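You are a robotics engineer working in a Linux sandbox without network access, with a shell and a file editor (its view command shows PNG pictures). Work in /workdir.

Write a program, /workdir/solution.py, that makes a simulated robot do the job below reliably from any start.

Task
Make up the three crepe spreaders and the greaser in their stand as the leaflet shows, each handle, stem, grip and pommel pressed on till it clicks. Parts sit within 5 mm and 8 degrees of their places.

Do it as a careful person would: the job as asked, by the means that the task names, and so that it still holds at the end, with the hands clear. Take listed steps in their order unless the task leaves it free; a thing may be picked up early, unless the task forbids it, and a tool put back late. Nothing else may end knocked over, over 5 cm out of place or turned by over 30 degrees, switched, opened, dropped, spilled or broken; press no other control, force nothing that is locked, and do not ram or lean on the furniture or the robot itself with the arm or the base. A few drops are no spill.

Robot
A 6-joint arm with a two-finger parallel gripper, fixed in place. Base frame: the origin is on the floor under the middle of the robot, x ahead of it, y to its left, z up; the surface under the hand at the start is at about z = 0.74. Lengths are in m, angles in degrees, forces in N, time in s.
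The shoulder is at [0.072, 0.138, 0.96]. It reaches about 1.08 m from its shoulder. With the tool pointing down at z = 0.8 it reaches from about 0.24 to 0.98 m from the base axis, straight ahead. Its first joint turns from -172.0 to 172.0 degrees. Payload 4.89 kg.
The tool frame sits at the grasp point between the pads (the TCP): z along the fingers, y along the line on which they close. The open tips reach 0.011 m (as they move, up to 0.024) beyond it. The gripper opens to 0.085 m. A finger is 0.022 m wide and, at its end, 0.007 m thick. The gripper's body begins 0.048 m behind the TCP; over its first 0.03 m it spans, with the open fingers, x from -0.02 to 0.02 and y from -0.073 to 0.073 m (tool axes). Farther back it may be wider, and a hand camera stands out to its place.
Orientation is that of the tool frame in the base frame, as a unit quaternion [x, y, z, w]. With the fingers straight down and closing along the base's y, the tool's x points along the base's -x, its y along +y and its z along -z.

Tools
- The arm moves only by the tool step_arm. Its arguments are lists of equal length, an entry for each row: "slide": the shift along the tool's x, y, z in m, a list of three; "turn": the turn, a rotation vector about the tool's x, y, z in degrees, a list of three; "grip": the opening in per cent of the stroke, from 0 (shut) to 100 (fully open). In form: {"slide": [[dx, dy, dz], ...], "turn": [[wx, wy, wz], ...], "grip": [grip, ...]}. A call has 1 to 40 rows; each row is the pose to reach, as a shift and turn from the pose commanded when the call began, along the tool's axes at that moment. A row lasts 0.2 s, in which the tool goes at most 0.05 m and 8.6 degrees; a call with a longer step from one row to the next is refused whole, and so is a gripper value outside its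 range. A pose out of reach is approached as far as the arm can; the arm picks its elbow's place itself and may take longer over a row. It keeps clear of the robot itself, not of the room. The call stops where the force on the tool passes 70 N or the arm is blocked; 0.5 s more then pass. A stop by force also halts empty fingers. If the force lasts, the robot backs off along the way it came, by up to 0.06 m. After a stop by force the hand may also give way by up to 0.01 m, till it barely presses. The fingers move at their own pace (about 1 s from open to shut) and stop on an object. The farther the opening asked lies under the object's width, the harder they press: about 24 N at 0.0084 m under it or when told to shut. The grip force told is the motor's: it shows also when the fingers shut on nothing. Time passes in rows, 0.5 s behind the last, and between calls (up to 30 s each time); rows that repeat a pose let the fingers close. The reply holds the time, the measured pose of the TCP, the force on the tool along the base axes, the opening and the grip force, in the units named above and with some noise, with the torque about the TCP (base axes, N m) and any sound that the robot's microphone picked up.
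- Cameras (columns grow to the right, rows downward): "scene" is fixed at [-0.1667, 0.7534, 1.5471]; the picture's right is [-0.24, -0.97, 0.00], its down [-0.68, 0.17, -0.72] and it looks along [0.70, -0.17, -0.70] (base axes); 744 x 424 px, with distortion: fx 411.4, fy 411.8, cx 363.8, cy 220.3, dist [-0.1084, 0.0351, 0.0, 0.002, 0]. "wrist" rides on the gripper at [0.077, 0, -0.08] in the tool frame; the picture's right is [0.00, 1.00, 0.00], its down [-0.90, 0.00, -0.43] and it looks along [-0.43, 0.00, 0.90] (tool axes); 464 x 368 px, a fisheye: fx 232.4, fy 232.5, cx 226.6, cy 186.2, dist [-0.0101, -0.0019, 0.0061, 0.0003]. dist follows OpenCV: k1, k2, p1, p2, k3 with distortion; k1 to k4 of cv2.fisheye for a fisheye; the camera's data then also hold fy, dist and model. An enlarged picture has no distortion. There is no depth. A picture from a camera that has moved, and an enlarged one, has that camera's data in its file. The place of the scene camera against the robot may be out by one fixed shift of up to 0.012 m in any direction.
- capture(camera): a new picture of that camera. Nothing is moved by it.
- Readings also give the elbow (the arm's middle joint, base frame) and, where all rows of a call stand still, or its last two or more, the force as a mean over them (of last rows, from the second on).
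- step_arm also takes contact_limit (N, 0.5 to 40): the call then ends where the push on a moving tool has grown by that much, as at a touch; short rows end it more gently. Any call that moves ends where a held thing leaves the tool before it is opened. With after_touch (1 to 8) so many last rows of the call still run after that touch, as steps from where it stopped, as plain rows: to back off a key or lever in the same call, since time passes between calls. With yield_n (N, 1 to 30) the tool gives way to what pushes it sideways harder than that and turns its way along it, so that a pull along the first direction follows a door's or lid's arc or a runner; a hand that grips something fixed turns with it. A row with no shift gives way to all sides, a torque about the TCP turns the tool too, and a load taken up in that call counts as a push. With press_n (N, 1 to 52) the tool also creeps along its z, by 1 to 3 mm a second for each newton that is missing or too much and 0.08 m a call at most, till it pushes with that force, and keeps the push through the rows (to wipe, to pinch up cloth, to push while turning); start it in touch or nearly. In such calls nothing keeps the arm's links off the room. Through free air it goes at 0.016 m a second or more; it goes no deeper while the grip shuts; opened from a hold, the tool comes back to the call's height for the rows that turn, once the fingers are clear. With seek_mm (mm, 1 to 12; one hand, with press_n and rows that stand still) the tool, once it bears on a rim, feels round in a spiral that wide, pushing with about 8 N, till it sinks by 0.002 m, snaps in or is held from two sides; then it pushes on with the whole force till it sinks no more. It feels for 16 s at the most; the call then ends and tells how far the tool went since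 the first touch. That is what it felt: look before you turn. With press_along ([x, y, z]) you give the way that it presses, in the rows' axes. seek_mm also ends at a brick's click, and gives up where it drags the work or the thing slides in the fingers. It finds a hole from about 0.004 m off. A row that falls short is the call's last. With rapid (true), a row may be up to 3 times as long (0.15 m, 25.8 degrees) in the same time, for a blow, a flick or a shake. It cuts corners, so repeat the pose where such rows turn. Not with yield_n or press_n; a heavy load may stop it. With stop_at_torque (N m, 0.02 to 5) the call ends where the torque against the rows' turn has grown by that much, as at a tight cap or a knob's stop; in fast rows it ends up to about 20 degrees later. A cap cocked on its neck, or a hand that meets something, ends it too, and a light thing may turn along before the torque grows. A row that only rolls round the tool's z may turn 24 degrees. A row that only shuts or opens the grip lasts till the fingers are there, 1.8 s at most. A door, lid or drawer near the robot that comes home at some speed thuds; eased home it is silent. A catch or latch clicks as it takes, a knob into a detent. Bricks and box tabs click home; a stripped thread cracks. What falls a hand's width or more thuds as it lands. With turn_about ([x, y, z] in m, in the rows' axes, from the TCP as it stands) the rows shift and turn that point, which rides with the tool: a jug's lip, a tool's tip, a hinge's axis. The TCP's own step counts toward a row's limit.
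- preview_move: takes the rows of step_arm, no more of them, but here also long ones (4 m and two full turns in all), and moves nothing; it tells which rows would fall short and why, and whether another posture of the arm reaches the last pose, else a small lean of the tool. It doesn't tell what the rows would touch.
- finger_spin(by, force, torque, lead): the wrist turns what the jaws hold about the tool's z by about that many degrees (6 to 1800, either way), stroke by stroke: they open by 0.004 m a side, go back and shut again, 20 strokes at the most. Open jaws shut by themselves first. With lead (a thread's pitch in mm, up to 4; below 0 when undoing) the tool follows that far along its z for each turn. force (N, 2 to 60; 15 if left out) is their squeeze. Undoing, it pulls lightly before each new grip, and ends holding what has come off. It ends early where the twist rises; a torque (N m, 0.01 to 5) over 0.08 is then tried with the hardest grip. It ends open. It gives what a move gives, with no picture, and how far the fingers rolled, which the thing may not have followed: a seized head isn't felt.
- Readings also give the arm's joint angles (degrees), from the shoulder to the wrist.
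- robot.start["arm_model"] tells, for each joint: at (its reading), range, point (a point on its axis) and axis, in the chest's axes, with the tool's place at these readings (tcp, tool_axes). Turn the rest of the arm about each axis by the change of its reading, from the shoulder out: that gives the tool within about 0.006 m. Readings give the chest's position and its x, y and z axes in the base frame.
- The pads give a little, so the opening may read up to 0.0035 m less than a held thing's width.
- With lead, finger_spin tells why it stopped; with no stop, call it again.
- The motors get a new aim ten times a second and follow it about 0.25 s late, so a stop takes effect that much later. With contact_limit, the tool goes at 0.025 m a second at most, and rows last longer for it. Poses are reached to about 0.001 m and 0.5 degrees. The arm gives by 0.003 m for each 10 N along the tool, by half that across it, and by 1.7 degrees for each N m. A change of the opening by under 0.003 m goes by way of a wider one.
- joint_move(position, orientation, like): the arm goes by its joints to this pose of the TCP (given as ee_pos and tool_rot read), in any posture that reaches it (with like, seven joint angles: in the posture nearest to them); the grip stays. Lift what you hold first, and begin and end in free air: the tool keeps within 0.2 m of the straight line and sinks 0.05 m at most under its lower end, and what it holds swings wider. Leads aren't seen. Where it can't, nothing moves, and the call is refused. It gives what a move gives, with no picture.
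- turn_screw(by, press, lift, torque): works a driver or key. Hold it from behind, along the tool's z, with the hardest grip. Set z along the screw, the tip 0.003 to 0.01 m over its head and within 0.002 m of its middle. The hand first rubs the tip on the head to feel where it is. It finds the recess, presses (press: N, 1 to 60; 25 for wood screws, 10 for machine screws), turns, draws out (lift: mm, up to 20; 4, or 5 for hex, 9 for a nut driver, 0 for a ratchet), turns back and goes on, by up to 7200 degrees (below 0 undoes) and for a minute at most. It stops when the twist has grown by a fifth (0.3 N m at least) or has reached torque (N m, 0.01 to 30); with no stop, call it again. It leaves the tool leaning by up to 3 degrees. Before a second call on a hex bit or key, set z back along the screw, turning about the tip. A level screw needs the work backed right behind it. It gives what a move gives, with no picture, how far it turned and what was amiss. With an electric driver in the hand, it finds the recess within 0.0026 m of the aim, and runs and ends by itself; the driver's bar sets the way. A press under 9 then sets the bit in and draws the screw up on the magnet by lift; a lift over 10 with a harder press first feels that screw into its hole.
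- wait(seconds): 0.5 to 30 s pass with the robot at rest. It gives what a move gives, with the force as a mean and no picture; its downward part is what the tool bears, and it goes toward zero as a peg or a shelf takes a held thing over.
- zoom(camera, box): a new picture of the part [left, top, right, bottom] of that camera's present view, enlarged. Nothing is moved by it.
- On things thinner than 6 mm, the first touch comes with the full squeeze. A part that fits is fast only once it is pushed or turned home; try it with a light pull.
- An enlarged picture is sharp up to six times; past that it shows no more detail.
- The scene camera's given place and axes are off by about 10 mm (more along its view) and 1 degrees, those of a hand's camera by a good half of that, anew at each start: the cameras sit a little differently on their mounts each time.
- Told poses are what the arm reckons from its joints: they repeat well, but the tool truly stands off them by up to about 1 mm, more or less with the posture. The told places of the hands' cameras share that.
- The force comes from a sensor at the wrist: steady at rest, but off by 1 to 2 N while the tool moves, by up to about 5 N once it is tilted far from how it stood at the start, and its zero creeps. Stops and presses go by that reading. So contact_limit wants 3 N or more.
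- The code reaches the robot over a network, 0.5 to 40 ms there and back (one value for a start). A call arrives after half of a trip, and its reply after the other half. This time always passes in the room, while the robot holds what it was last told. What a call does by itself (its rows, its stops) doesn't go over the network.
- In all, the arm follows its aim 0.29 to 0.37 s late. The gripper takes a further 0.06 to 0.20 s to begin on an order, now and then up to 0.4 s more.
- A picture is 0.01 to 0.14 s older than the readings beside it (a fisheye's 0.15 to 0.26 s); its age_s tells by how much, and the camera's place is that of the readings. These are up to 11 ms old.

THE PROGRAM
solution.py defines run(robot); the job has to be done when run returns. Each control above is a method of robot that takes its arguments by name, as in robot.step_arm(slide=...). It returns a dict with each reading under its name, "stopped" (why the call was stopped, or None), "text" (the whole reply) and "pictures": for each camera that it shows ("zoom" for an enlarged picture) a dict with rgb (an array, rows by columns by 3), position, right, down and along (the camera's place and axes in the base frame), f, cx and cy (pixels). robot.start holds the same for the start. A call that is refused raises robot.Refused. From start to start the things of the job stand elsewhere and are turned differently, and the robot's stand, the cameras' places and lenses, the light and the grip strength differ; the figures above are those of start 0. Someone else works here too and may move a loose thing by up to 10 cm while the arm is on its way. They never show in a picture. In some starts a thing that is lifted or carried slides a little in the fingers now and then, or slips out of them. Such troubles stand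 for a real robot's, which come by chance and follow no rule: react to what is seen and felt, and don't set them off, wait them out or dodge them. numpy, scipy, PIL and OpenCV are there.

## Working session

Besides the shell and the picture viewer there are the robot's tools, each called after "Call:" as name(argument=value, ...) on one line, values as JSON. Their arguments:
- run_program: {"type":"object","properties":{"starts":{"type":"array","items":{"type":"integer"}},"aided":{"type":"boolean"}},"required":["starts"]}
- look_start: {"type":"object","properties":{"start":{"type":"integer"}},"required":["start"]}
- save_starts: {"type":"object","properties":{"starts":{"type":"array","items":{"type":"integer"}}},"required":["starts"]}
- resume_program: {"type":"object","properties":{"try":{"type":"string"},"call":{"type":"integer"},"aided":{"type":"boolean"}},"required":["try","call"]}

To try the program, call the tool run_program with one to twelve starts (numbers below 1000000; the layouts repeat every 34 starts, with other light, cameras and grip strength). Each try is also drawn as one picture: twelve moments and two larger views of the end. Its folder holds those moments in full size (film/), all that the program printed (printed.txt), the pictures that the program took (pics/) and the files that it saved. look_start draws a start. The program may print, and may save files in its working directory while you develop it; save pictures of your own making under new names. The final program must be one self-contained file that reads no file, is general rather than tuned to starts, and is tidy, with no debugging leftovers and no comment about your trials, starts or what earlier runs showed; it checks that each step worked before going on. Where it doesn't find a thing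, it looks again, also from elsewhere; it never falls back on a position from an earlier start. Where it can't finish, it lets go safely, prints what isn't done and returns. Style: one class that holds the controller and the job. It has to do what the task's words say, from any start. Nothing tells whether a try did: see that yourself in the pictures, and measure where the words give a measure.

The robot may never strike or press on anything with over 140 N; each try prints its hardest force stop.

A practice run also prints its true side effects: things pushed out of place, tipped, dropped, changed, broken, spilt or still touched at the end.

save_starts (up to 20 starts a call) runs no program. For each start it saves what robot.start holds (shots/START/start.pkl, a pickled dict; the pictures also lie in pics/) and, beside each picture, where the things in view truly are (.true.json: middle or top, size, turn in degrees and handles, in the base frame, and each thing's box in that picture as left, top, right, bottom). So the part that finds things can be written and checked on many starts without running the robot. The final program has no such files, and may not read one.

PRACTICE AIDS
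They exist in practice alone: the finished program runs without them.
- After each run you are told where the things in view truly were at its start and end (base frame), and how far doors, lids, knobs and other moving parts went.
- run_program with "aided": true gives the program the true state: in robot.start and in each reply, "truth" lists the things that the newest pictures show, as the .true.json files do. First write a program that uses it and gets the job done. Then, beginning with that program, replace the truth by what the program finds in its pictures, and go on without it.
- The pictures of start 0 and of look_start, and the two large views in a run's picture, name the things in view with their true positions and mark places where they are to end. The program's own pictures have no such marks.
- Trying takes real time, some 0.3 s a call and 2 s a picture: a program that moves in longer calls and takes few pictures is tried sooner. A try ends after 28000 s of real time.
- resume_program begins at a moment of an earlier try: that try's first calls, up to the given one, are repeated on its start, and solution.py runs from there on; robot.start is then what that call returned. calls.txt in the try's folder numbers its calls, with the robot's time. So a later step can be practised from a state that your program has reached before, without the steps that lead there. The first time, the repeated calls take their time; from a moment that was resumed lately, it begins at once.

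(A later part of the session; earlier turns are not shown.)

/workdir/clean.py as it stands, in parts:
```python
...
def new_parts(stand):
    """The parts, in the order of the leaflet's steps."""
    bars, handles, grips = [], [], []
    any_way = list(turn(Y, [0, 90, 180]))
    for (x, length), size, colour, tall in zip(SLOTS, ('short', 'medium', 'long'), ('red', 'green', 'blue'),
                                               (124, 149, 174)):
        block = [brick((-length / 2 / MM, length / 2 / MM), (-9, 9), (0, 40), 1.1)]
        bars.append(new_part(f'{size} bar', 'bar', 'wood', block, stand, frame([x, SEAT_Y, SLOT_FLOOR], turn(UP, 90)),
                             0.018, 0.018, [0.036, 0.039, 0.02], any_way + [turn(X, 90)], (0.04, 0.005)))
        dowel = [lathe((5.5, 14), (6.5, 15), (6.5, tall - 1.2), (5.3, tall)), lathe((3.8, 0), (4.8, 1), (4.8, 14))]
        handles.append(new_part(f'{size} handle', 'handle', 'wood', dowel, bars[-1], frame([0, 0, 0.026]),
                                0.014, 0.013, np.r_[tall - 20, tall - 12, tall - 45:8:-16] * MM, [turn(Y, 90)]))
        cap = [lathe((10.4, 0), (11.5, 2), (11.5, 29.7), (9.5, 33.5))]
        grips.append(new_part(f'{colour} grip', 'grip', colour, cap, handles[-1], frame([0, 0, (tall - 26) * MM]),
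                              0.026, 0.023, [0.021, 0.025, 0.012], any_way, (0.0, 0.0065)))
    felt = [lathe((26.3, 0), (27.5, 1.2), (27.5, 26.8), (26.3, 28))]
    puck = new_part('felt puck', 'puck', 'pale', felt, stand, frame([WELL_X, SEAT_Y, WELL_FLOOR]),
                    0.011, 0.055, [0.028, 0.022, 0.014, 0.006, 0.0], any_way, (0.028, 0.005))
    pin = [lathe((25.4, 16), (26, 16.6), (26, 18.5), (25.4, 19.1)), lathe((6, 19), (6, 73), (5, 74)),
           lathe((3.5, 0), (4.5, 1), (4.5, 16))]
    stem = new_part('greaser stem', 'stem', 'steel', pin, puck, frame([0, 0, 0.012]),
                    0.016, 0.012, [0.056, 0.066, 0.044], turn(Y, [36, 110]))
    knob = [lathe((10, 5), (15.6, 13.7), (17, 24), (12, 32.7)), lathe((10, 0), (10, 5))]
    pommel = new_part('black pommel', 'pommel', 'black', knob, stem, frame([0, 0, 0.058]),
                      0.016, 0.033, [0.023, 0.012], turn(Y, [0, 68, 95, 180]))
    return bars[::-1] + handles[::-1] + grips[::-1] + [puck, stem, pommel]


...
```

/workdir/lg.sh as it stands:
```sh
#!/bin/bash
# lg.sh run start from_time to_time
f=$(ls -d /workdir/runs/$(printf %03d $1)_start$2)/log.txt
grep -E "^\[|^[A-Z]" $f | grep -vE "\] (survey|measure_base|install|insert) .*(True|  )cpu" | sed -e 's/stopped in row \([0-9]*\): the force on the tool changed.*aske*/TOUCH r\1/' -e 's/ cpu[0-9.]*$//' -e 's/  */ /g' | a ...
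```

```bash
cd /workdir && for s in 109 110 111 112 113 114; do echo "== $s snaps $(grep -c snap runs/022_start$s/log.txt)"; ./lg.sh 22 $s | grep -E "UPENDED|LIE|choose_move felt|STUDY.*puck|(pick|insert|confirm|shove) felt|LET GO felt" | sed -e 's/pick \[.*\] y[-0-9.]* //' -e 's/STUDY v[0-9]* felt puck \[[^]]*\]/STUDY/' -e 's/ err .*//' -e 's/ c[0-9]*\]/]/' -e 's/felt puck //' -e 's/TRUTH LET GO \(\[[^]]*\]\).*/GO \1/' | cut -d' ' -f2- | tr '\n' '|'; echo; done
```

```text
== 109 snaps 8
choose_move cost 0.1 w0.055 l179.8 dare 0.0 |DEV LIE puck upended|pick False|choose_move cost 18.1 w0.055 l134.9 dare 0.0 REST None [-1. 0. 0.]|UPENDED? False now up [-0. 0. -1.]|pick True|GO [717. 243. 767.]|STUDY up [ 1. -0. -0.] on None|choose_move cost 10.9 w0.055 l157.5 dare 0.0 |UPENDED? False now up [ 1. -0. -0.]|pick True|insert True|GO [489. 348. 775.]|UPENDED? True now up [ 0. 0. -1.]|confirm False|choose_move cost 19.9 w0.055 l112.5 dare 0.0 REST None [-1. 0. 0.]|UPENDED? False now up [-0. 0. -1.]|pick True|GO [483. 153. 767.]|STUDY up [ 1. 0. -0.] on None|choose_move cost 10.9 w0.055 l157.5 dare 0.0 |UPENDED? False now up [ 1. -0. -0.]|pick True|insert True|GO [488. 350. 775.]|UPENDED? False now up [0. 0. 1.]|confirm True|
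== 110 snaps 8
choose_move cost 0.1 w0.055 l180.0 dare 0.0 |DEV LIE puck upended|pick False|choose_move cost 16.5 w0.055 l127.5 dare 0.002 REST None [-1. 0. 0.]|UPENDED? True now up [-0. -0. 1.]|pick False|choose_move cost 0.1 w0.055 l179.9 dare 0.0 |shove True|STUDY up [ 0. -0. 1.] on None|choose_move cost 0.1 w0.055 l180.0 dare 0.0 |UPENDED? False now up [-0. -0. 1.]|pick True|insert True|GO [639. 470. 775.]|UPENDED? False now up [0. 0. 1.]|confirm True|
== 111 snaps 8
choose_move cost 0.1 w0.055 l179.9 dare 0.0 |DEV LIE puck upended|pick False|choose_move cost 16.3 w0.055 l127.5 dare 0.0 REST None [-1. 0. 0.]|UPENDED? True now up [-0. -0. 1.]|pick False|choose_move cost 0.1 w0.055 l180.0 dare 0.0 |shove True|STUDY up [ 0. -0. 1.] on None|choose_move cost 0.3 w0.055 l180.0 dare 0.0 |UPENDED? False now up [-0. -0. 1.]|pick True|insert True|GO [320. 496. 775.]|UPENDED? False now up [0. 0. 1.]|confirm True|
== 112 snaps 8
choose_move cost 0.1 w0.055 l179.8 dare 0.0 |DEV LIE puck upended|pick False|choose_move cost 16.8 w0.055 l135.0 dare 0.002 REST None [-1. 0. 0.]|UPENDED? False now up [-0. 0. -1.]|pick True|GO [500. 235. 767.]|STUDY up [ 1. 0. -0.] on None|choose_move cost 5.6 w0.055 l135.0 dare 0.0 REST None [0. 0. 1.]|UPENDED? False now up [1. 0. 0.]|pick True|GO [500. 234. 754.]|STUDY up [0. 0. 1.] on None|choose_move cost 0.1 w0.055 l180.0 dare 0.0 |UPENDED? True now up [-0. 0. -1.]|pick False|choose_move cost 16.8 w0.055 l135.0 dare 0.002 REST None [-1. 0. 0.]|UPENDED? False now up [ 0. 0. -1.]|pick True|GO [501. 235. 767.]|STUDY up [ 1. 0. -0.] on None|choose_move cost 5.7 w0.055 l135.0 dare 0.0 REST None [0. 0. 1.]|UPENDED? False now up [1. 0. 0.]|pick True|GO [501. 234. 754.]|STUDY up [ 0. -0. 1.] on None|choose_move cost 0.1 w0.055 l180.0 dare 0.0 |UPENDED? False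 now up [ 0. -0. 1.]|pick True|insert True|GO [587. 436. 775.]|UPENDED? False now up [0. 0. 1.]|confirm True|
== 113 snaps 8
choose_move cost 0.1 w0.055 l180.0 dare 0.0 |DEV LIE puck upended|pick False|choose_move cost 16.6 w0.055 l127.5 dare 0.002 REST None [-1. 0. 0.]|UPENDED? True now up [-0. 0. 1.]|pick False|choose_move cost 0.1 w0.055 l180.0 dare 0.0 |shove True|STUDY up [ 0. -0. 1.] on None|choose_move cost 0.1 w0.055 l180.0 dare 0.0 |UPENDED? False now up [-0. 0. 1.]|pick True|insert True|GO [614. 504. 775.]|UPENDED? False now up [0. 0. 1.]|confirm True|
== 114 snaps 8
choose_move cost 0.1 w0.055 l180.0 dare 0.0 |DEV LIE puck upended|pick False|choose_move cost 16.8 w0.055 l135.0 dare 0.002 REST None [-1. 0. 0.]|UPENDED? False now up [-0. 0. -1.]|pick True|GO [654. 263. 767.]|STUDY up [ 1. 0. -0.] on None|choose_move cost 4.7 w0.055 l135.0 dare 0.0 REST None [0. 0. 1.]|UPENDED? False now up [ 1. -0. 0.]|pick True|STUDY up [ 0. -0. 1.] on None|choose_move cost 0.1 w0.055 l180.0 dare 0.0 |UPENDED? True now up [ 0. -0. -1.]|pick False|choose_move cost 16.9 w0.055 l135.0 dare 0.002 REST None [-1. 0. 0.]|UPENDED? False now up [ 0. -0. -1.]|GO [656. 260. 754.]|pick True|GO [656. 259. 767.]|STUDY up [ 1. -0. -0.] on None|choose_move cost 4.7 w0.055 l135.0 dare 0.0 REST None [0. 0. 1.]|UPENDED? False now up [ 1. -0. 0.]|pick True|GO [656. 259. 754.]|STUDY up [0. 0. 1.] on None|choose_move cost 0.1 w0.055 l180.0 dare 0.0 |UPENDED? False now up [0. 0. 1.]|pick True|insert True|GO [591. 496. 775.]|UPENDED? False now up [0. 0. 1.]|confirm True|
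```

```bash
cd /workdir && ls && cat build.sh && wc -l src/*.py && cat knobs.py
```

```text
base.py
build.sh
clean.py
dev.py
ev.sh
knobs.py
lg.sh
mont.py
pics
runs
shots
solution.py
src
src_v13
src_v14
src_v16
src_v17
src_v19
src_v20
src_v21
src_v22
start0
sub.py
tmp
#!/bin/bash
cd /workdir
cat src/head.py src/vision.py src/things.py src/detect.py src/job0.py src/plan.py src/see.py src/job1.py > clean.py
if [ "$1" = final ]; then cp clean.py solution.py; else cat clean.py knobs.py dev.py > solution.py; fi
python -c "import ast;ast.parse(open('solution.py').read())" && python -m pyflakes clean.py 2>/dev/null; wc -l solution.py
   206 src/detect.py
    54 src/head.py
   171 src/job0.py
   427 src/job1.py
   112 src/plan.py
   456 src/see.py
   208 src/things.py
   271 src/vision.py
  1905 total

PATIENCE, SEED, DROP_ROWS, SKIP = 900, 2, (3, 42), ()
DROPS = {}
FLIP = True
```

```bash
cd /workdir && cat src/head.py src/vision.py
```

```text
"""Makes up three crepe spreaders and a greaser in their stand, in the order of the leaflet."""
from itertools import permutations, product
from types import SimpleNamespace as NS

import cv2
import numpy as np
from scipy.ndimage import gaussian_filter1d
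from scipy.optimize import least_squares
from scipy.spatial import ConvexHull
from scipy.spatial.transform import Rotation as Rot

MM = 0.001
X, Y, UP = np.eye(3)

# The stand, in its own frame: (x, bar length) of each slot, the well, and their heights.
SLOTS = ((-0.112, 0.12), (-0.045, 0.15), (0.022, 0.18))
WELL_X, SEAT_Y = 0.098, 0.006
STAND_TOP, SLOT_FLOOR, WELL_FLOOR = 0.032, 0.014, 0.021

# The drilled block that holds the handles and the stem: x of its holes, and the height of the parts' feet.
RACK_HOLES, RACK_FLOOR = (-0.0902, -0.0316, 0.0261), 0.008
RACK_STEM, RACK_STEM_FLOOR = 0.088, 0.02

# The puck's top has a narrower bevel than its underside: its flat face is wider than this radius, the other smaller.
PUCK_FACE = 0.026

# Each colour as boxes: spans of the three tints, relative to the table top.
COLOURS = {
    'table': [((-0.07, 0.14), (-0.09, 0.09), (-1.2, 0.6))],
    'stand': [((-0.32, -0.05), (-0.02, 0.27), (-2.5, -0.1))],
    'wood': [((-0.36, 0.06), (0.16, 0.7), (-0.12, 2)), ((-0.3, 0.06), (0.21, 0.7), (-1.2, 2))],
    'red': [((0.25, 2), (-0.3, 0.3), (-2, 2))],
    'green': [((-2, -0.55), (0.1, 1.2), (-2, 2))],
    'blue': [((-2, -0.45), (-2, -0.33), (-2, 2))],
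    'black': [((-0.6, -0.17), (-0.35, 0.02), (-3, -0.05)), ((-0.6, -0.04), (-0.35, 0.04), (-3, -0.5))],
    'pale': [((-0.55, -0.22), (-0.2, 0.14), (-0.15, 2))],
    'steel': [((-0.6, -0.14), (-0.25, 0.14), (-0.7, 2))],
}
GREYS = ('black', 'pale', 'steel')

STROKE = 0.085           # the gripper's widest opening
LEAST_BEND = 12          # degrees that the elbow keeps from straight
EASY_REACH = 0.93        # how far from the first joint the hand can still point straight down
PAD_DEPTH = 0.014        # from the finger tips to the point of the pads that holds a part
PAD_HALF = 0.011         # half the width of a pad
FINGER_GAP = 0.016       # how much wider than a part the fingers open
LEAST_SPAN = 0.6         # the share of a part's width under which the fingers are empty
AWKWARD = 14             # the cost of a grasp from which on it is better to set a part down and grip it anew
HOVER = 0.05             # how far over a grasp or a seat the hand stops to look
# Offsets (ahead, aside, spin) by which one try after another feels for a seat, in units of the part's play.
PROBES = ((0, 0, 0), (0, 0, 0), (1, 0, 0), (-1, 0, 0), (0, 1, 0), (0, -1, 0), (2, 0, 1), (-2, 0, -1), (0, 0, 0))
TILTS = np.arange(-172.5, 181, 7.5)


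# ---------------------------------------------------------------- shapes

def lathe(*rings):
    """A convex round body from (radius, height) rings in mm."""
    a = np.linspace(0, 2 * np.pi, 48, endpoint=False)
    cloud = np.concatenate([np.c_[r * np.cos(a), r * np.sin(a), np.full(len(a), z)] for r, z in rings])
    return NS(cloud=cloud * MM, round=True)


def brick(x, y, z, bevel=0.0):
    """A box from its three (low, high) spans in mm, with bevelled edges."""
    cloud = [[s[k] + (0 if axis == j else bevel * (1 - 2 * k)) for j, (s, k) in enumerate(zip((x, y, z), corner))]
             for corner in np.ndindex(2, 2, 2) for axis in range(3)]
    return NS(cloud=np.unique(cloud, axis=0) * MM, round=False)


def frame(p=(0, 0, 0), R=None):
    T = np.eye(4)
    T[:3, 3] = p
    if R is not None:
        T[:3, :3] = R
    return T


def turn(axis, degrees):
    return Rot.from_rotvec(np.multiply.outer(np.radians(degrees), axis)).as_matrix()


SPINS = np.stack([frame(R=R) for R in turn(UP, np.arange(0, 360, 7.5))])


def carry(T, points):
    return points @ T[:3, :3].T + T[:3, 3]


def yaw_of(T):
    return np.degrees(np.arctan2(T[1, 0], T[0, 0]))


def lean_of(T):
    return np.degrees(np.arccos(np.clip(T[2, 2], -1, 1)))


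def wrap(degrees):
    return (degrees + 180) % 360 - 180


def nudged(T, x, pivot):
    """T shifted by x[:3] and turned by the rotation vector x[3:] about the pivot."""
    R = Rot.from_rotvec(x[3:]).as_matrix()
    return frame(pivot + x[:3] - R @ pivot, R) @ T


def between(A, B, shares):
    """Poses on the straight way from A to B."""
    w = Rot.from_matrix(B[:3, :3] @ A[:3, :3].T).as_rotvec()
    return [nudged(A, np.r_[B[:3, 3] - A[:3, 3], w] * share, A[:3, 3]) for share in shares]


def apart(A, B):
    """The distance and the angle between two poses."""
    return np.linalg.norm(B[:3, 3] - A[:3, 3]), np.degrees(Rot.from_matrix(B[:3, :3] @ A[:3, :3].T).magnitude())


def raised(T, height):
    return frame(UP * height) @ T


# ---------------------------------------------------------------- pictures

def tints(rgb):
    """Red over green, green over blue and brightness, all as logarithms."""
    log = np.log(np.asarray(rgb, np.float32) + 4)
    return np.stack([log[..., 0] - log[..., 1], log[..., 1] - log[..., 2], log.mean(-1)], -1)


def likeness(tint, colour):
    """How well tints, taken relative to the table top, match a colour: 0 to 1."""
    soft = np.array([0.05, 0.05, 0.2], np.float32)
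    inside = [(np.minimum(tint - low, high - tint) / soft).min(-1)
              for low, high in np.array(COLOURS[colour], np.float32).transpose(0, 2, 1)]
    return np.clip(0.5 + np.max(inside, 0), 0, 1)


def place_of(picture):
    axes = np.c_[picture['right'], picture['down'], picture['along']]
    return frame(picture['position'], Rot.from_matrix(axes).as_matrix())


def project(view, points):
    q = (points - view.T[:3, 3]) @ view.T[:3, :3]
    x = q[..., :2] / np.maximum(q[..., 2:], 0.004)
    if view.dist is not None:
        r2 = np.minimum((x * x).sum(-1, keepdims=True), 1.6)
        x = x * (1 + view.dist[0] * r2 + view.dist[1] * r2 * r2)
    return x * view.f + view.centre


def ground(view, pixel, z):
    """The point at height z that a pixel of an undistorted picture shows."""
    ray = view.T[:3, :3] @ np.r_[(np.asarray(pixel) - view.centre) / view.f, 1]
    return view.T[:3, 3] + ray * (z - view.T[2, 3]) / min(ray[2], -0.05)


def sample(image, uv):
    """Values of an image at pixel places of any shape; nought outside it."""
    flat = np.clip(uv.reshape(-1, 2), -9, 9999).astype(np.float32)
    rows = np.resize(flat, (max(1, -(-len(flat) // 512)), 512, 2))
    out = cv2.remap(image, rows, None, cv2.INTER_LINEAR)
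    return out.reshape((-1,) + image.shape[2:])[:len(flat)].reshape(uv.shape[:-1] + image.shape[2:])


def paint(view, clouds, grow=0):
    """The mask of what convex clouds of points cover in a picture."""
    mask = np.zeros(view.rgb.shape[:2], np.uint8)
    for cloud in clouds:
        if ((cloud - view.T[:3, 3]) @ view.T[:3, 2]).max() > 0.01:
            corners = np.clip(project(view, cloud), -20000, 20000)
            cv2.fillConvexPoly(mask, cv2.convexHull(np.round(corners).astype(np.int32)), 1)
    if grow:
        kernel = np.ones((2 * abs(grow) + 1,) * 2, np.uint8)
        mask = cv2.dilate(mask, kernel) if grow > 0 else cv2.erode(mask, kernel)
    return mask


def clouds_of(thing, T=None, floor=-np.inf):
    """The corners of a thing's convex pieces, as far as they stand out of what it is sunk in."""
    clouds = [carry(thing.T if T is None else T, body.cloud) for body in thing.bodies]
    return [np.maximum(cloud, [-np.inf, -np.inf, floor]) for cloud in clouds if cloud[:, 2].max() > floor + 0.001]


def outline(view, thing, T):
    """Points on a thing's outline and their outward normals in the picture."""
    clouds = clouds_of(thing, T)
    points, normals = [], []
    hulls = [cv2.convexHull(project(view, cloud).astype(np.float32), returnPoints=False)[:, 0] for cloud in clouds]
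    for k, (cloud, hull) in enumerate(zip(clouds, hulls)):
        ring = cloud[np.r_[hull, hull[0]]]
        uv = project(view, ring)
        edge = np.diff(uv, axis=0)
        run = np.r_[0, np.cumsum(np.linalg.norm(edge, axis=1) + 1e-9)]
        at = np.linspace(0, run[-1], int(np.clip(run[-1] / 3, 24, 220)), endpoint=False)
        i = np.searchsorted(run, at, 'right') - 1
        share = ((at - run[i]) / (run[i + 1] - run[i]))[:, None]
        depth = np.maximum((ring - view.T[:3, 3]) @ view.T[:3, 2], 0.004)[:, None]
        share = share * depth[i] / (share * depth[i] + (1 - share) * depth[i + 1])
        point = ring[i] * (1 - share) + ring[i + 1] * share
        normal = edge[i, ::-1] * [1, -1] / (run[i + 1] - run[i])[:, None]
        spot = project(view, point)
        normal *= np.sign(((spot - uv.mean(0)) * normal).sum(1))[:, None]
        free = sample(paint(view, clouds[:k] + clouds[k + 1:], 2), spot) == 0
        points.append(point[free])
        normals.append(normal[free])
    return np.concatenate(points), np.concatenate(normals)


def rims(view, T):
    """Points on the edges of the stand's top, their normals, and which lie on its outer edge."""
    rows = []
    for x, y, w, l in [(x, SEAT_Y, 0.0096, l / 2 + 0.0009) for x, l in SLOTS] + [(0, 0, 0.15, 0.11)]:
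        outer = w > 0.1
        for s in (-1, 1):
            rows += [(x + s * w, y + t, s, 0, outer) for t in np.linspace(0.003 - l, l - 0.003, 30)]
            rows += [(x + t, y + s * l, 0, s, outer) for t in np.linspace(0.003 - w, w - 0.003, 30 if outer else 8)]
    for a in np.linspace(0, 2 * np.pi, 48, endpoint=False):
        rows.append((WELL_X + 0.0285 * np.cos(a), SEAT_Y + 0.0285 * np.sin(a), np.cos(a), np.sin(a), False))
    rows = np.array(rows, float)
    points = carry(T, np.c_[rows[:, :2], np.full(len(rows), STAND_TOP)])
    out = rows[:, 2:4] @ T[:3, :2].T
    spot = project(view, points)
    along = project(view, points + 1e-4 * np.cross(UP, out)) - spot
    normals = along[:, ::-1] * [1, -1] / (np.linalg.norm(along, axis=1)[:, None] + 1e-12)
    normals *= np.sign(((project(view, points + 1e-4 * out) - spot) * normals).sum(1))[:, None]
    outer = rows[:, 4] > 0
    keep = ~outer | (((view.T[:3, 3] - points) * out).sum(1) < -0.005)
    return points[keep], normals[keep], outer[keep]


def brow(view, thing, T):
    """Points on the near edge of a handle's top, and their normals in the picture, which point across that top."""
    eye = carry(np.linalg.inv(T), view.T[:3, 3]) - UP * thing.height
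    count = 13 if eye[2] > 0.3 * np.linalg.norm(eye) else 0
    out = turn(UP, np.degrees(np.arctan2(eye[1], eye[0])) + np.linspace(-50, 50, 13))[:count, :, 0]
    points = carry(T, out * 0.0053 + UP * thing.height)
    along = project(view, points + 1e-4 * np.cross(UP, out) @ T[:3, :3].T) - project(view, points)
    return points, along[:, ::-1] * [1, -1] / np.linalg.norm(along, axis=1)[:, None]


def edges(view, thing, T, reach, hidden, floor=-np.inf):
    """Where a picture shows a thing's edges, searched within reach (m) of where T puts them."""
    if thing.kind == 'stand':
        points, normals, outer = rims(view, T)
    else:
        points, normals = outline(view, thing, T)
        count = len(points)
        if thing.kind == 'handle':
            points, normals = (np.concatenate(pair) for pair in zip((points, normals), brow(view, thing, T)))
        outer = np.arange(len(points)) < count
    spot = project(view, points)
    far = np.linalg.norm(points - view.T[:3, 3], axis=1)
    framed = (spot.min(1) > 5) & (spot < np.subtract(hidden.shape[::-1], 6)).all(1)
    keep = framed & (points[:, 2] > floor) & (sample(1 - hidden, spot) > 0)
    points, normals, outer, spot, far = (a[keep] for a in (points, normals, outer, spot, far))
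    if not len(points):
        return NS(points=points, normals=normals, at=spot, good=outer)
    scale = view.f / np.median(far)
    span = float(np.clip(reach * scale, 2.5, 90))
    deep = int(np.clip((0.009 if thing.colour == 'black' else 0.005) * scale, 6, 90))
    steps = np.arange(-span - deep / 2, span + 3.01, 0.5)
    line = spot[:, None] + normals[:, None] * steps[:, None]
    side = (normals[:, ::-1] * [1, -1])[:, None]
    rgb = sum(sample(view.rgb, line + side * k) for k in (-1.2, 0, 1.2)) / 3
    slope = gaussian_filter1d(np.sqrt(rgb + 4), 1.6, axis=1, order=1) * 2
    tint = tints(gaussian_filter1d(rgb, 1.6, axis=1)) - view.table
    if thing.kind == 'stand':
        score = np.where(outer[:, None], slope[..., 0] + slope[..., 2] - 2 * slope[..., 1], slope.mean(-1) * 1.7)
    else:
        like = likeness(tint, thing.colour)
        within = np.max([np.roll(like, k, 1) for k in np.linspace(4, deep, 5).astype(int)], 0)
        beyond = np.roll(like, -5, 1)
        score = np.linalg.norm(slope, axis=-1) * within * np.where(outer[:, None], 1 - 0.85 * beyond, beyond)
        if thing.colour == 'black':
            score *= np.where(slope.sum(-1) > 0, 1, 0.3)
    score[:, :deep] = score[:, -5:] = 0
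    score *= sample(1 - hidden, line)
    i = np.clip((score / (1 + (steps / span) ** 2)).argmax(1), 5, len(steps) - 6)
    row = np.arange(len(i))
    sharp = score if thing.kind == 'stand' else np.linalg.norm(slope, axis=-1)
    i = i - 2 + np.stack([sharp[row, i + k] for k in range(-2, 3)]).argmax(0)
    a, b, c = (sharp[row, i + k] for k in (-1, 0, 1))
    offset = steps[i] + np.clip(0.25 * (a - c) / np.minimum(a - 2 * b + c, -1e-6), -0.5, 0.5)
    good = (score.max(1) > 0.12) & (b >= np.maximum(a, c))
    return NS(points=points, normals=normals, at=spot + normals * offset[:, None], good=good)


def fit(sights, thing, T, slack, reach, floor=-np.inf, about=None):
    """Fits a thing's pose to its edges in some sights: each a picture and the pieces that hide things in it.

    slack tells how far it may be from T: three shifts (m) and three turns (degrees) in the frame about.
    Returns the pose, the share of the visible edge that bears it out, and the length of that edge in points.
    """
    about = frame(carry(T, thing.middle)) if about is None else about
    basis = np.kron(np.eye(2), about[:3, :3]) * np.r_[slack[:3], np.radians(slack[3:])]
    pivot = about[:3, 3]
    views, hidden = zip(*[(view, view.hand | paint(view, covers, 3)) for view, covers in sights])
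    x, pose, share, count = np.zeros(6), T, 0.0, 0
    for span in [reach * 0.55 ** k for k in range(12) if reach * 0.55 ** k > 0.0007] + [0.0007] * 2:
        found = [edges(view, thing, pose, span, mask, floor) for view, mask in zip(views, hidden)]
        count = sum(len(e.good) for e in found)
        if sum(e.good.sum() for e in found) < 8:
            return NS(T=pose, share=0.0, count=count)
        local = [carry(np.linalg.inv(pose), e.points[e.good]) for e in found]

        def misfit(x):
            moved = nudged(T, basis @ x, pivot)
            return np.concatenate([((project(view, carry(moved, p)) - e.at[e.good]) * e.normals[e.good]).sum(1)
                                   for view, p, e in zip(views, local, found)])

        scale = max(0.8, 0.35 * span * views[0].f / np.linalg.norm(pivot - views[0].T[:3, 3]))
        r = misfit(x)
        J = np.stack([misfit(x + 1e-3 * e) - r for e in np.eye(6)], 1) / 1e-3
        step = np.zeros(6)
        for _ in range(6):
            weight = 1 / (1 + ((r + J @ step) / scale) ** 2) ** 1.5 / (2 * scale) ** 2
            step = -np.linalg.solve((J.T * weight) @ J + np.eye(6), (J.T * weight) @ r + x)
        x = x + step
        pose = nudged(T, basis @ x, pivot)
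        share = float((abs(misfit(x)) < 2 * scale).sum() / count)
    return NS(T=pose, share=share, count=count)
```

```bash
cd /workdir && cat src/things.py src/detect.py
```

```text
# ---------------------------------------------------------------- the things of the job

def new_thing(name, kind, colour, bodies, hole=None, **more):
    """A thing made of convex bodies; hole is the height and radius of a bore in one of its ends."""
    cloud = np.concatenate([body.cloud for body in bodies])
    size = np.cbrt(sum(np.ptp(body.cloud, axis=0).prod() for body in bodies))
    return NS(name=name, kind=kind, colour=colour, bodies=bodies, hole=hole, cloud=cloud, size=size,
              middle=(cloud.min(0) + cloud.max(0)) / 2, height=cloud[:, 2].max(), round=bodies[0].round,
              T=None, on=None, home=False, last_seen=None, last_axis=UP, doubts=0, **more)


def new_part(name, kind, colour, bodies, base, seat, depth, width, holds, rests, hole=None):
    """A part that goes depth into or over its base, to the pose seat in the base's frame.

    It is gripped across its width, at one of the heights in holds, and stays on a table in the attitudes in rests.
    """
    part = new_thing(name, kind, colour, bodies, hole, base=base, seat=seat, depth=depth, width=width, rests=rests,
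                     clicks=kind not in ('bar', 'puck'), misses=0)
    part.grasps = grasps_of(part, holds)
    return part


def new_fixtures():
    stand = new_thing('stand', 'stand', 'stand', [brick((-150, 150), (-110, 110), (0, 32))])
    rack = new_thing('rack', 'rack', 'wood', [brick((-120, 120), (-32, 32), (0, 36))])
    card = NS(cloud=np.array([[x, y, z] for x in (-210, 210) for y, z in ((-96.5, 0), (37.5, 265))]) * MM, round=False)
    return stand, rack, new_thing('leaflet', 'leaflet', 'pale', [card])


def new_parts(stand):
    """The parts, in the order of the leaflet's steps."""
    bars, handles, grips = [], [], []
    any_way = list(turn(Y, [0, 90, 180]))
    for (x, length), size, colour, tall in zip(SLOTS, ('short', 'medium', 'long'), ('red', 'green', 'blue'),
                                               (124, 149, 174)):
        block = [brick((-length / 2 / MM, length / 2 / MM), (-9, 9), (0, 40), 1.1)]
        bars.append(new_part(f'{size} bar', 'bar', 'wood', block, stand, frame([x, SEAT_Y, SLOT_FLOOR], turn(UP, 90)),
                             0.018, 0.018, [0.036, 0.039, 0.02], any_way + [turn(X, 90)], (0.04, 0.005)))
        dowel = [lathe((5.5, 14), (6.5, 15), (6.5, tall - 1.2), (5.3, tall)), lathe((3.8, 0), (4.8, 1), (4.8, 14))]
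        handles.append(new_part(f'{size} handle', 'handle', 'wood', dowel, bars[-1], frame([0, 0, 0.026]),
                                0.014, 0.013, np.r_[tall - 20, tall - 12, tall - 45:8:-16] * MM, [turn(Y, 90)]))
        cap = [lathe((10.4, 0), (11.5, 2), (11.5, 29.7), (9.5, 33.5))]
        grips.append(new_part(f'{colour} grip', 'grip', colour, cap, handles[-1], frame([0, 0, (tall - 26) * MM]),
                              0.026, 0.023, [0.021, 0.025, 0.012], any_way, (0.0, 0.0065)))
    felt = [lathe((26.3, 0), (27.5, 1.2), (27.5, 26.8), (26.3, 28))]
    puck = new_part('felt puck', 'puck', 'pale', felt, stand, frame([WELL_X, SEAT_Y, WELL_FLOOR]),
                    0.011, 0.055, [0.028, 0.022, 0.014, 0.006, 0.0], any_way, (0.028, 0.005))
    pin = [lathe((25.4, 16), (26, 16.6), (26, 18.5), (25.4, 19.1)), lathe((6, 19), (6, 73), (5, 74)),
           lathe((3.5, 0), (4.5, 1), (4.5, 16))]
    stem = new_part('greaser stem', 'stem', 'steel', pin, puck, frame([0, 0, 0.012]),
                    0.016, 0.012, [0.056, 0.066, 0.044], turn(Y, [36, 110]))
    knob = [lathe((10, 5), (15.6, 13.7), (17, 24), (12, 32.7)), lathe((10, 0), (10, 5))]
    pommel = new_part('black pommel', 'pommel', 'black', knob, stem, frame([0, 0, 0.058]),
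                      0.016, 0.033, [0.023, 0.012], turn(Y, [0, 68, 95, 180]))
    return bars[::-1] + handles[::-1] + grips[::-1] + [puck, stem, pommel]


def rack_seats(part):
    """The poses in the rack's frame at which a part may stand in it."""
    if part.kind == 'handle':
        return [frame([x, 0, RACK_FLOOR]) for x in RACK_HOLES]
    return [frame([RACK_STEM, 0, RACK_STEM_FLOOR])] if part.kind == 'stem' else []


def resting(thing, R, point):
    """The pose of a thing that is turned by R and rests on a level surface, its middle over a point of it."""
    return frame(np.r_[(point - R @ thing.middle)[:2], point[2] - (thing.cloud @ R[2]).min()], R)


def upended(thing, T):
    """The pose T with a thing turned end over end in its place."""
    return T @ nudged(np.eye(4), np.r_[0, 0, 0, X * np.pi], thing.middle)


def squared(thing, R):
    """An attitude rid of a round thing's spin, and set level if it is nearly so."""
    if thing.round:
        R = R @ turn(UP, np.degrees(np.arctan2(R[2, 1], R[2, 0])))
    up = R @ np.where(abs(R[2]) < 0.09, 0, R[2])
    return Rot.from_rotvec(np.cross(up, UP) / np.linalg.norm(up)).as_matrix() @ R


def grasps_of(part, holds):
    """The ways to grip a part, cheapest first: the tool's pose in the part's frame, the width, and a cost."""
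    grasps = []

    def add(point, R, width, cost):
        grasps.append(NS(G=frame(point, R) @ frame([0, 0, PAD_DEPTH - tip_reach(width)]), width=width, cost=cost))

    shifts = (0,) if part.round else (0, -0.02, 0.02, -0.04, 0.04)
    for tilt in TILTS:
        R, cost = tool_axes(0, tilt), abs(tilt) / 12 + 0.2 * (tilt < 0)
        cos, sin = abs(R[2, 2]), abs(R[0, 2])
        for rank, height in enumerate(holds):
            for shift in shifts:
                add([shift, 0, height], R, part.width, cost + min(0.5 * rank ** 2, rank + 1) + abs(shift) * 40)
            # A thin part that lies flat has to be taken with the very tips.
            short = PAD_DEPTH * sin + PAD_HALF * cos + 0.002 - part.width / 2
            if part.round and short > 0 and sin > 0.45:
                add([-np.sign(tilt) * short, 0, height], R, part.width, cost + min(0.5 * rank ** 2, rank + 1) + 4)
        # Between two bars, only the upper end of a grip is to be had.
        if part.kind == 'grip' and cos > 0.8:
            add(part.middle - UP * np.sign(R[2, 2]) * (part.height / 2 + 0.004), R, part.width, cost + 6)
        # A low part that lies on its side can be taken across its height.
        if part.height < 0.05 and abs(tilt) < 65:
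            short = PAD_DEPTH * cos + PAD_HALF * sin + 0.003 - part.width / 2
            for side, shift in product((90, -90), shifts):
                point = part.middle + turn(X, side) @ [shift, 0, short]
                add(point, turn(X, side) @ R, part.height, cost + abs(shift) * 40 + 4)
    return sorted(grasps, key=lambda grasp: grasp.cost)


def mouth_of(part):
    """Points round the place where a part enters its base, in the frame of the seated part."""
    if part.kind == 'bar':
        half = part.bodies[0].cloud[:, 0].max()
        return np.array([[x, y, part.depth] for x in np.linspace(-half, half, 7) for y in (-0.01, 0.01)])
    radius = 0.028 if part.kind in ('puck', 'stem') else 0.008
    return turn(UP, np.arange(0, 360, 30))[:, :, 0] * radius + UP * part.depth


def squashed(part, hold, width):
    """A part as it looks between the fingers, which squash felt."""
    if part.kind != 'puck':
        return part
    across, squash = hold[1, :3], max(0.0, 1 - (width + 0.0005) / part.width)
    cloud = part.cloud - squash * np.outer((part.cloud - part.middle) @ across, across)
    return NS(**{**vars(part), 'bodies': [NS(cloud=cloud, round=True)]})


def solids_of(thing, T):
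    """A thing as boxes with rounded upright edges: (pose, half sizes, radius). The leaflet brings the wall along."""
    if thing.kind == 'leaflet':
        return [(T @ frame([0, -0.0295, 0.1325], turn(X, -26.8)), np.array([0.213, 0.003, 0.151]), 0.0),
                (T @ frame([0, 0.04, 0.09]), np.array([0.213, 0.06, 0.09]), 0.0),
                (T @ frame([0, 0.3, 0.5]), np.array([0.45, 0.19, 0.5]), 0.0)]
    solids = []
    for body in thing.bodies:
        low, high = body.cloud.min(0), body.cloud.max(0)
        half = (high - low) / 2
        solids.append((T @ frame((low + high) / 2), half * UP if body.round else half, half[0] * body.round))
    return solids


def gap_to(solids, centres, radii):
    """The least gap between each set of balls and the solids."""
    gap = np.full(centres.shape[:-2], 1.0)
    for T, half, radius in solids:
        q = abs((centres - T[:3, 3]) @ T[:3, :3]) - half
        flat = np.hypot(np.maximum(q[..., 0], 0), np.maximum(q[..., 1], 0)) - radius
        gap = np.minimum(gap, (np.hypot(np.maximum(flat, 0), np.maximum(q[..., 2], 0)) - radii).min(-1))
    return gap


def balls_of(thing):
    """Balls (x, y, z, radius) that fill a part."""
    balls = []
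    for T, half, radius in solids_of(thing, np.eye(4)):
        half = half + [radius, radius, 0]
        r = max(half.min(), 0.006)
        spans = [np.linspace(r - h, h - r, int(np.ceil((h - r) / r)) + 1) if h > r else [0] for h in half]
        spots = np.stack(np.meshgrid(*spans), -1).reshape(-1, 3)
        if radius:
            spots[:, :2] *= np.minimum(1, (radius - r) / (np.hypot(*spots[:, :2].T) + 1e-9)).clip(0)[:, None]
        balls.append(np.c_[carry(T, spots), np.full(len(spots), r)])
    return np.concatenate(balls)


# ---------------------------------------------------------------- the hand

def tip_reach(opening):
    """How far the finger tips stand beyond the tool's origin."""
    return 0.024 - 0.0572 + np.sqrt(0.0572 ** 2 - (opening / 2 - 0.0058) ** 2)


def hand_balls(opening, tip):
    """Balls (x, y, z, radius) round the hand and its camera, in the tool frame; the radii include a margin."""
    y, knee, heel = opening / 2, 0.056 + opening * 0.085, -0.06 - opening * 0.2
    finger = [(0.009, y + 0.004, tip - 0.002, 0.004), (0.008, y + 0.009, tip - 0.007, 0.0055)]
    finger += [(0.005, y + 0.006, tip - k, 0.008) for k in (0.008, 0.018, 0.028)]
    finger += [(0.009, y + 0.009, tip - 0.047, 0.013), (0.005, y + 0.024, tip - 0.047, 0.014),
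               (0.005, (y + 0.024 + knee) / 2, (tip - 0.047 + heel) / 2, 0.015), (0.005, knee, heel, 0.017),
               (0.007, y / 2 + 0.013, tip / 2 - 0.066, 0.018), (0.003, 0.045, -0.09, 0.022),
               (0.002, 0.013, -0.07, 0.024)]
    balls = [(sx * x, sy * y, z, r) for x, y, z, r in finger for sx in (-1, 1) for sy in (-1, 1)]
    balls += [(0.083, 0, -0.092, 0.029), (0.052, 0, -0.105, 0.02)] + [(-0.042, 0, z, 0.027) for z in (-0.094, -0.112)]
    balls += [(0, 0, z, 0.048) for z in np.arange(-0.105, -0.28, -0.028)]
    return np.array(balls)


def hand_clouds(opening):
    """Convex pieces of the hand that hide things from its camera."""
    y, tip, knee, heel = opening / 2, tip_reach(opening), 0.056 + opening * 0.085, -0.06 - opening * 0.2
    pieces = [[(0.011, y, tip), (0.011, y + 0.008, tip), (0.011, y, tip - 0.038), (0.011, y + 0.014, tip - 0.038)],
              [(0.0135, y + 0.006, tip - 0.042), (0.0135, y + 0.031, tip - 0.042), (0.0135, knee + 0.008, heel + 0.004),
               (0.0135, knee, heel - 0.01)],
              [(0.0195, y + 0.001, tip - 0.046), (0.0195, y + 0.012, tip - 0.041), (0.0195, y + 0.018, tip - 0.05),
               (0.0195, 0.005, -0.085), (0.0195, 0.022, -0.085)],
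              [(0.017, 0, -0.06), (0.017, 0.03, -0.06), (0.036, 0, -0.085), (0.036, 0.045, -0.085)]]
    return [np.array([(sx * x, sy * y, z) for x, y, z in piece for sx in (-1, 1)])
            for piece in pieces for sy in (-1, 1)]


def tool_axes(heading, tilt=0.0):
    """The tool's axes with its camera looking along heading and its fingers leaning that way by tilt."""
    return turn(UP, heading) @ turn(Y, 180 - tilt)


# ---------------------------------------------------------------- finding things from scratch

def table_tint(rgb):
    """The tints of the table top, which fills more of the picture than anything else so red."""
    tint = tints(cv2.GaussianBlur(rgb, (0, 0), 1.2)).reshape(-1, 3)
    red = tint[(tint[:, 0] > 0.22) & (tint[:, 0] - tint[:, 1] > 0.17) & (tint[:, 2] > 3.4)]
    return np.median(red, 0) if len(red) > 0.03 * len(tint) else None


def colour_map(view, colour):
    if view.tint is None:
        view.tint = tints(cv2.GaussianBlur(view.rgb, (0, 0), 0.8)) - view.table
    return likeness(view.tint, colour)


def plan_of(view, image, centre, radius, cell, heights, unknown=0.0):
    """The ground plan round centre of what an image marks at all the given heights."""
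    axis = np.arange(-int(radius / cell), int(radius / cell) + 1) * cell
    x, y = np.meshgrid(centre[0] + axis, centre[1] + axis)
    marked = np.where(view.hand > 0, np.float32(0), image - np.float32(unknown))
    spots = [project(view, np.stack([x, y, np.full_like(x, z)], -1)) for z in heights]
    return np.min([sample(marked, uv) + np.float32(unknown) for uv in spots], 0)


def scan(plans, centre, cell, size, angles, score):
    """Slides and turns a pattern over ground plans; gives the best score, place and angle.

    score gets a function mean(plan, x0, x1, y0, y1) of boxes that lie within size of the pattern's middle.
    """
    half, pad = len(plans[0]) // 2, int(size / cell) + 2
    n = 2 * half + 1
    best = (-np.inf, None, None)
    for angle in angles:
        R = turn(UP, angle)[:2, :2]
        M = np.c_[R, half - R @ [half + pad, half + pad]]
        sums = [cv2.integral(cv2.warpAffine(plan, M, (n + 2 * pad,) * 2, flags=cv2.INTER_LINEAR | cv2.WARP_INVERSE_MAP),
                             sdepth=cv2.CV_32F) for plan in plans]

        def mean(k, *box):
            x0, x1, y0, y1 = (int(np.floor(v / cell + 1)) + pad for v in box)
            part = [sums[k][y:y + n, x:x + n] for y in (y0, y1) for x in (x0, x1)]
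            return (part[0] - part[1] - part[2] + part[3]) / ((x1 - x0) * (y1 - y0))

        values = score(mean)
        row, column = np.unravel_index(values.argmax(), values.shape)
        if values[row, column] > best[0]:
            best = (float(values[row, column]), centre[:2] + R @ [column - half, row - half] * cell, angle)
    return best


def ring(mean, k, x, y, width):
    """The means over the four strips that border a box with the half sizes x and y."""
    return (mean(k, x, x + width, -y, y), mean(k, -x - width, -x, -y, y),
            mean(k, -x, x, y, y + width), mean(k, -x, x, -y - width, -y))


def spot_stand(view, centre, radius, table_z):
    """Roughly where the stand is: a brown slab with table top round it."""
    plans = [plan_of(view, colour_map(view, colour), centre, radius, 0.01, [table_z + 0.016])
             for colour in ('stand', 'table')]
    value, place, angle = scan(plans, centre, 0.01, 0.22, range(0, 180, 10), lambda mean: (
        mean(0, -0.14, 0.14, -0.1, 0.1) + sum(ring(mean, 1, 0.17, 0.13, 0.03)) / 4))
    return frame([*place, table_z], turn(UP, angle)) if value > 1.1 else None


def match_stand(view, centre, radius, table_z, angles):
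    """The stand's pose by the pattern of its dark slots."""
    top = [table_z + STAND_TOP]
    slab = plan_of(view, colour_map(view, 'stand'), centre, radius + 0.19, 0.003, top, 0.5)
    shade = view.tint[..., 2]
    dark = np.clip(cv2.morphologyEx(shade, cv2.MORPH_BLACKHAT, np.ones((int(view.f / 9) | 1,) * 2)) * 2, 0, 1)
    plans = [slab, plan_of(view, dark, centre, radius + 0.19, 0.003, top)]

    def score(mean):
        total = mean(0, -0.145, 0.145, -0.105, 0.105) - sum(ring(mean, 0, 0.155, 0.115, 0.015)) / 8
        for x, length in SLOTS:
            span = SEAT_Y - length / 2, SEAT_Y + length / 2
            total = total + (mean(1, x - 0.009, x + 0.009, *span) - mean(1, x + 0.012, x + 0.03, *span) / 2
                             - mean(1, x - 0.03, x - 0.012, *span) / 2) / 3
        return total

    value, place, angle = scan(plans, centre, 0.003, 0.18, angles, score)
    return frame([*place, table_z], turn(UP, angle)) if value > 0.9 else None


def match_leaflet(view, centre, radius, table_z, facing):
    """The leaflet's pose by its lower edge, which faces the robot."""
    plans = [plan_of(view, colour_map(view, colour), centre, radius, 0.005, [table_z]) for colour in ('pale', 'table')]
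    value, place, angle = scan(plans, centre, 0.005, 0.27, facing - 90 + np.arange(-60, 61, 3), lambda mean: (
        np.minimum(mean(0, -0.2, 0, 0.003, 0.018), mean(0, 0, 0.2, 0.003, 0.018)) - mean(0, -0.2, 0.2, -0.02, -0.004)
        + (mean(1, 0.22, 0.26, -0.005, 0.012) + mean(1, -0.26, -0.22, -0.005, 0.012)) / 2))
    return frame([*place, table_z], turn(UP, angle)) @ frame([0, 0.0965, 0]) if value > 0.8 else None


def blobs(mask, least=12):
    count, labels, stats, middles = cv2.connectedComponentsWithStats(mask.astype(np.uint8))
    return [NS(middle=middles[k], area=stats[k, 4], mask=labels == k) for k in range(1, count) if stats[k, 4] >= least]


def match_box(view, image, thing, centre, radius, floor):
    """The pose near centre at which an upright box best fills a marked patch of the picture, or None."""
    x, y, height = thing.cloud.max(0)
    plans = [plan_of(view, image, centre, radius + x, 0.002, floor + np.array([0.003, height - 0.003]), 0.5)]

    def score(mean):
        around = ring(mean, 0, x + 0.004, y + 0.003, 0.008)
        return (np.minimum(mean(0, -x, 0, -y, y), mean(0, 0, x, -y, y))
                - np.maximum(around[0], around[1]) - (around[2] + around[3]) / 2)

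    value, place, angle = scan(plans, centre, 0.002, x + 0.02, np.arange(0, 180, 3), score)
    return frame([*place, floor], turn(UP, angle)) if value > 0.3 else None


def agreement(view, thing, T, covers=(), floor=-np.inf):
    """How fully a thing's colour fills its outline, less how far it spills over; and how much of it shows."""
    clouds = clouds_of(thing, T, floor)
    shape = paint(view, clouds)
    free = (view.hand | paint(view, covers, 1)) == 0
    areas = [cv2.contourArea(cv2.convexHull(project(view, cloud).astype(np.float32))) for cloud in clouds]
    shown = min(1.0, (shape * free).sum() / max([1, *areas]))
    if shown < 0.05:
        return 0.0, 0.0
    like = colour_map(view, thing.colour)
    wide = int(np.clip(np.sqrt(shape.sum()) / 6, 4, 20))
    border = (paint(view, clouds, wide) > paint(view, clouds, wide // 2)) & free
    return float(like[(shape > 0) & free].mean() - (like[border].mean() if border.any() else 0)), float(shown)


def hollow(view, thing, T, covers):
    """Whether a thing's hole shows where T puts it: from -1 (no) to 1 (yes), and 0 if it cannot be seen from here."""
    if thing.hole is None:
        return 0.0
    height, radius = thing.hole
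    # The puck's hole goes right through it.
    if thing.kind == 'puck' and T[:3, 2] @ (view.T[:3, 3] - T[:3, 3]) < 0:
        T = upended(thing, T)
    sight = carry(np.linalg.inv(T), view.T[:3, 3]) - UP * height
    rings = np.multiply.outer([0.25, 0.6, 1.5], turn(UP, np.arange(0, 360, 20))[:, :, 0]) * radius
    spots = project(view, carry(T, rings + UP * height))
    free = sample(1 - (view.hand | paint(view, covers)), spots).mean()
    if sight[2] * (1 if height else -1) < 0.3 * np.linalg.norm(sight) or free < 0.8:
        return 0.0
    shade = sample(view.tint, spots)[..., 2]
    return float(np.clip((np.median(shade[2]) - np.percentile(shade[:2], 30) - 0.25) / 0.15, -1, 1))


def face_radius(view, puck):
    """The radius of the flat face that a puck turns up, inside its bevel; None if it does not show well."""
    T = puck.T if puck.T[2, 2] > 0 else upended(puck, puck.T)
    sight = carry(np.linalg.inv(T), view.T[:3, 3]) - UP * puck.height
    radii = np.arange(0.022, 0.029, 0.0001)
    rings = np.multiply.outer(radii, turn(UP, np.arange(0, 360, 2))[:, :, 0]).reshape(len(radii), -1, 5, 3)
    spots = project(view, carry(T, rings + UP * puck.height))
    slope = abs(gaussian_filter1d(tints(sample(view.rgb, spots))[..., 2].mean(2), 2.5, axis=0, order=1))
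    peaks = slope[1:-1] > np.maximum(np.maximum(slope[:-2], slope[2:]), 0.003)
    seen = (sample(1 - view.hand, spots).all((0, 2)) & peaks.any(0)).reshape(2, -1).all(0)
    if seen.sum() < 6 or sight[2] < 0.7 * np.linalg.norm(sight):
        return None
    return np.percentile(radii[1:-1][peaks.argmax(0)].reshape(2, -1).mean(0)[seen], 35)


def skin_of(thing, count, rng):
    """Points spread evenly over a thing's surface, as seen from its middle, and the normals there."""
    corners = np.concatenate([body.cloud[ConvexHull(body.cloud).simplices] for body in thing.bodies])
    normals = np.cross(corners[:, 1] - corners[:, 0], corners[:, 2] - corners[:, 0])
    areas = np.linalg.norm(normals, axis=1)
    k = np.searchsorted(np.cumsum(areas), (np.arange(count) + 0.5) / count * areas.sum())
    points = (corners[k] * rng.dirichlet([1, 1, 1], count)[..., None]).sum(1)
    return points - thing.middle, normals[k] / areas[k, None]


def match_solid(sights, thing, centre, radius, floor):
    """Poses of any attitude at which a thing best fills the marked patches of several pictures, best first.

    Each sight is a picture, the patches in it, and a mask of what may hide things.
    """
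    rng = np.random.default_rng(0)
    gains = []
    for view, patches, hidden in sights:
        outside = cv2.distanceTransform((patches < 0.5).astype(np.uint8), cv2.DIST_L2, 3)
        far = np.log1p(outside * np.linalg.norm(centre - view.T[:3, 3]) / view.f / 0.003)
        gains.append(np.maximum(2 * patches - 1 - 0.4 * far, hidden - 1.0).astype(np.float32) + 0.5)
    points, normals = skin_of(thing, 250, rng)
    count = 240
    R = Rot.from_quat(rng.normal(size=(count, 4))).as_matrix()
    p = centre + rng.uniform(-1, 1, (count, 3)) * [radius, radius, 0.03] + UP * 0.03
    for spread in np.geomspace(1, 0.03, 36):
        noise = rng.normal(size=(8, len(p), 6)) * spread * rng.uniform(0, 1, (8, len(p), 1))
        noise[0] = 0
        turned = Rot.from_rotvec(noise[..., 3:].reshape(-1, 3)).as_matrix().reshape(8, -1, 3, 3) @ R
        shifted = p + noise[..., :3] * 0.04
        clouds = points @ turned.swapaxes(2, 3) + shifted[..., None, :]
        value = np.minimum(clouds[..., 2].min(-1) - floor + 0.001, 0) * 100
        for (view, _, _), gain in zip(sights, gains):
            way = centre - view.T[:3, 3]
            facing = abs(way / np.linalg.norm(way) @ turned @ normals.T)
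            value += ((sample(gain, project(view, clouds)) - 0.5) * facing).mean(-1)
        keep = np.argsort(-value.max(0))[:max(40, int(count * spread ** 0.6))]
        R, p = (values[value.argmax(0)[keep], keep] for values in (turned, shifted))
    poses = []
    for attitude, place in zip(R, p):
        if all(abs(attitude[:, 2] @ T[:3, 2]) < 0.9 for T in poses):
            poses.append(frame(place - attitude @ thing.middle, attitude))
    return poses[:3]
```

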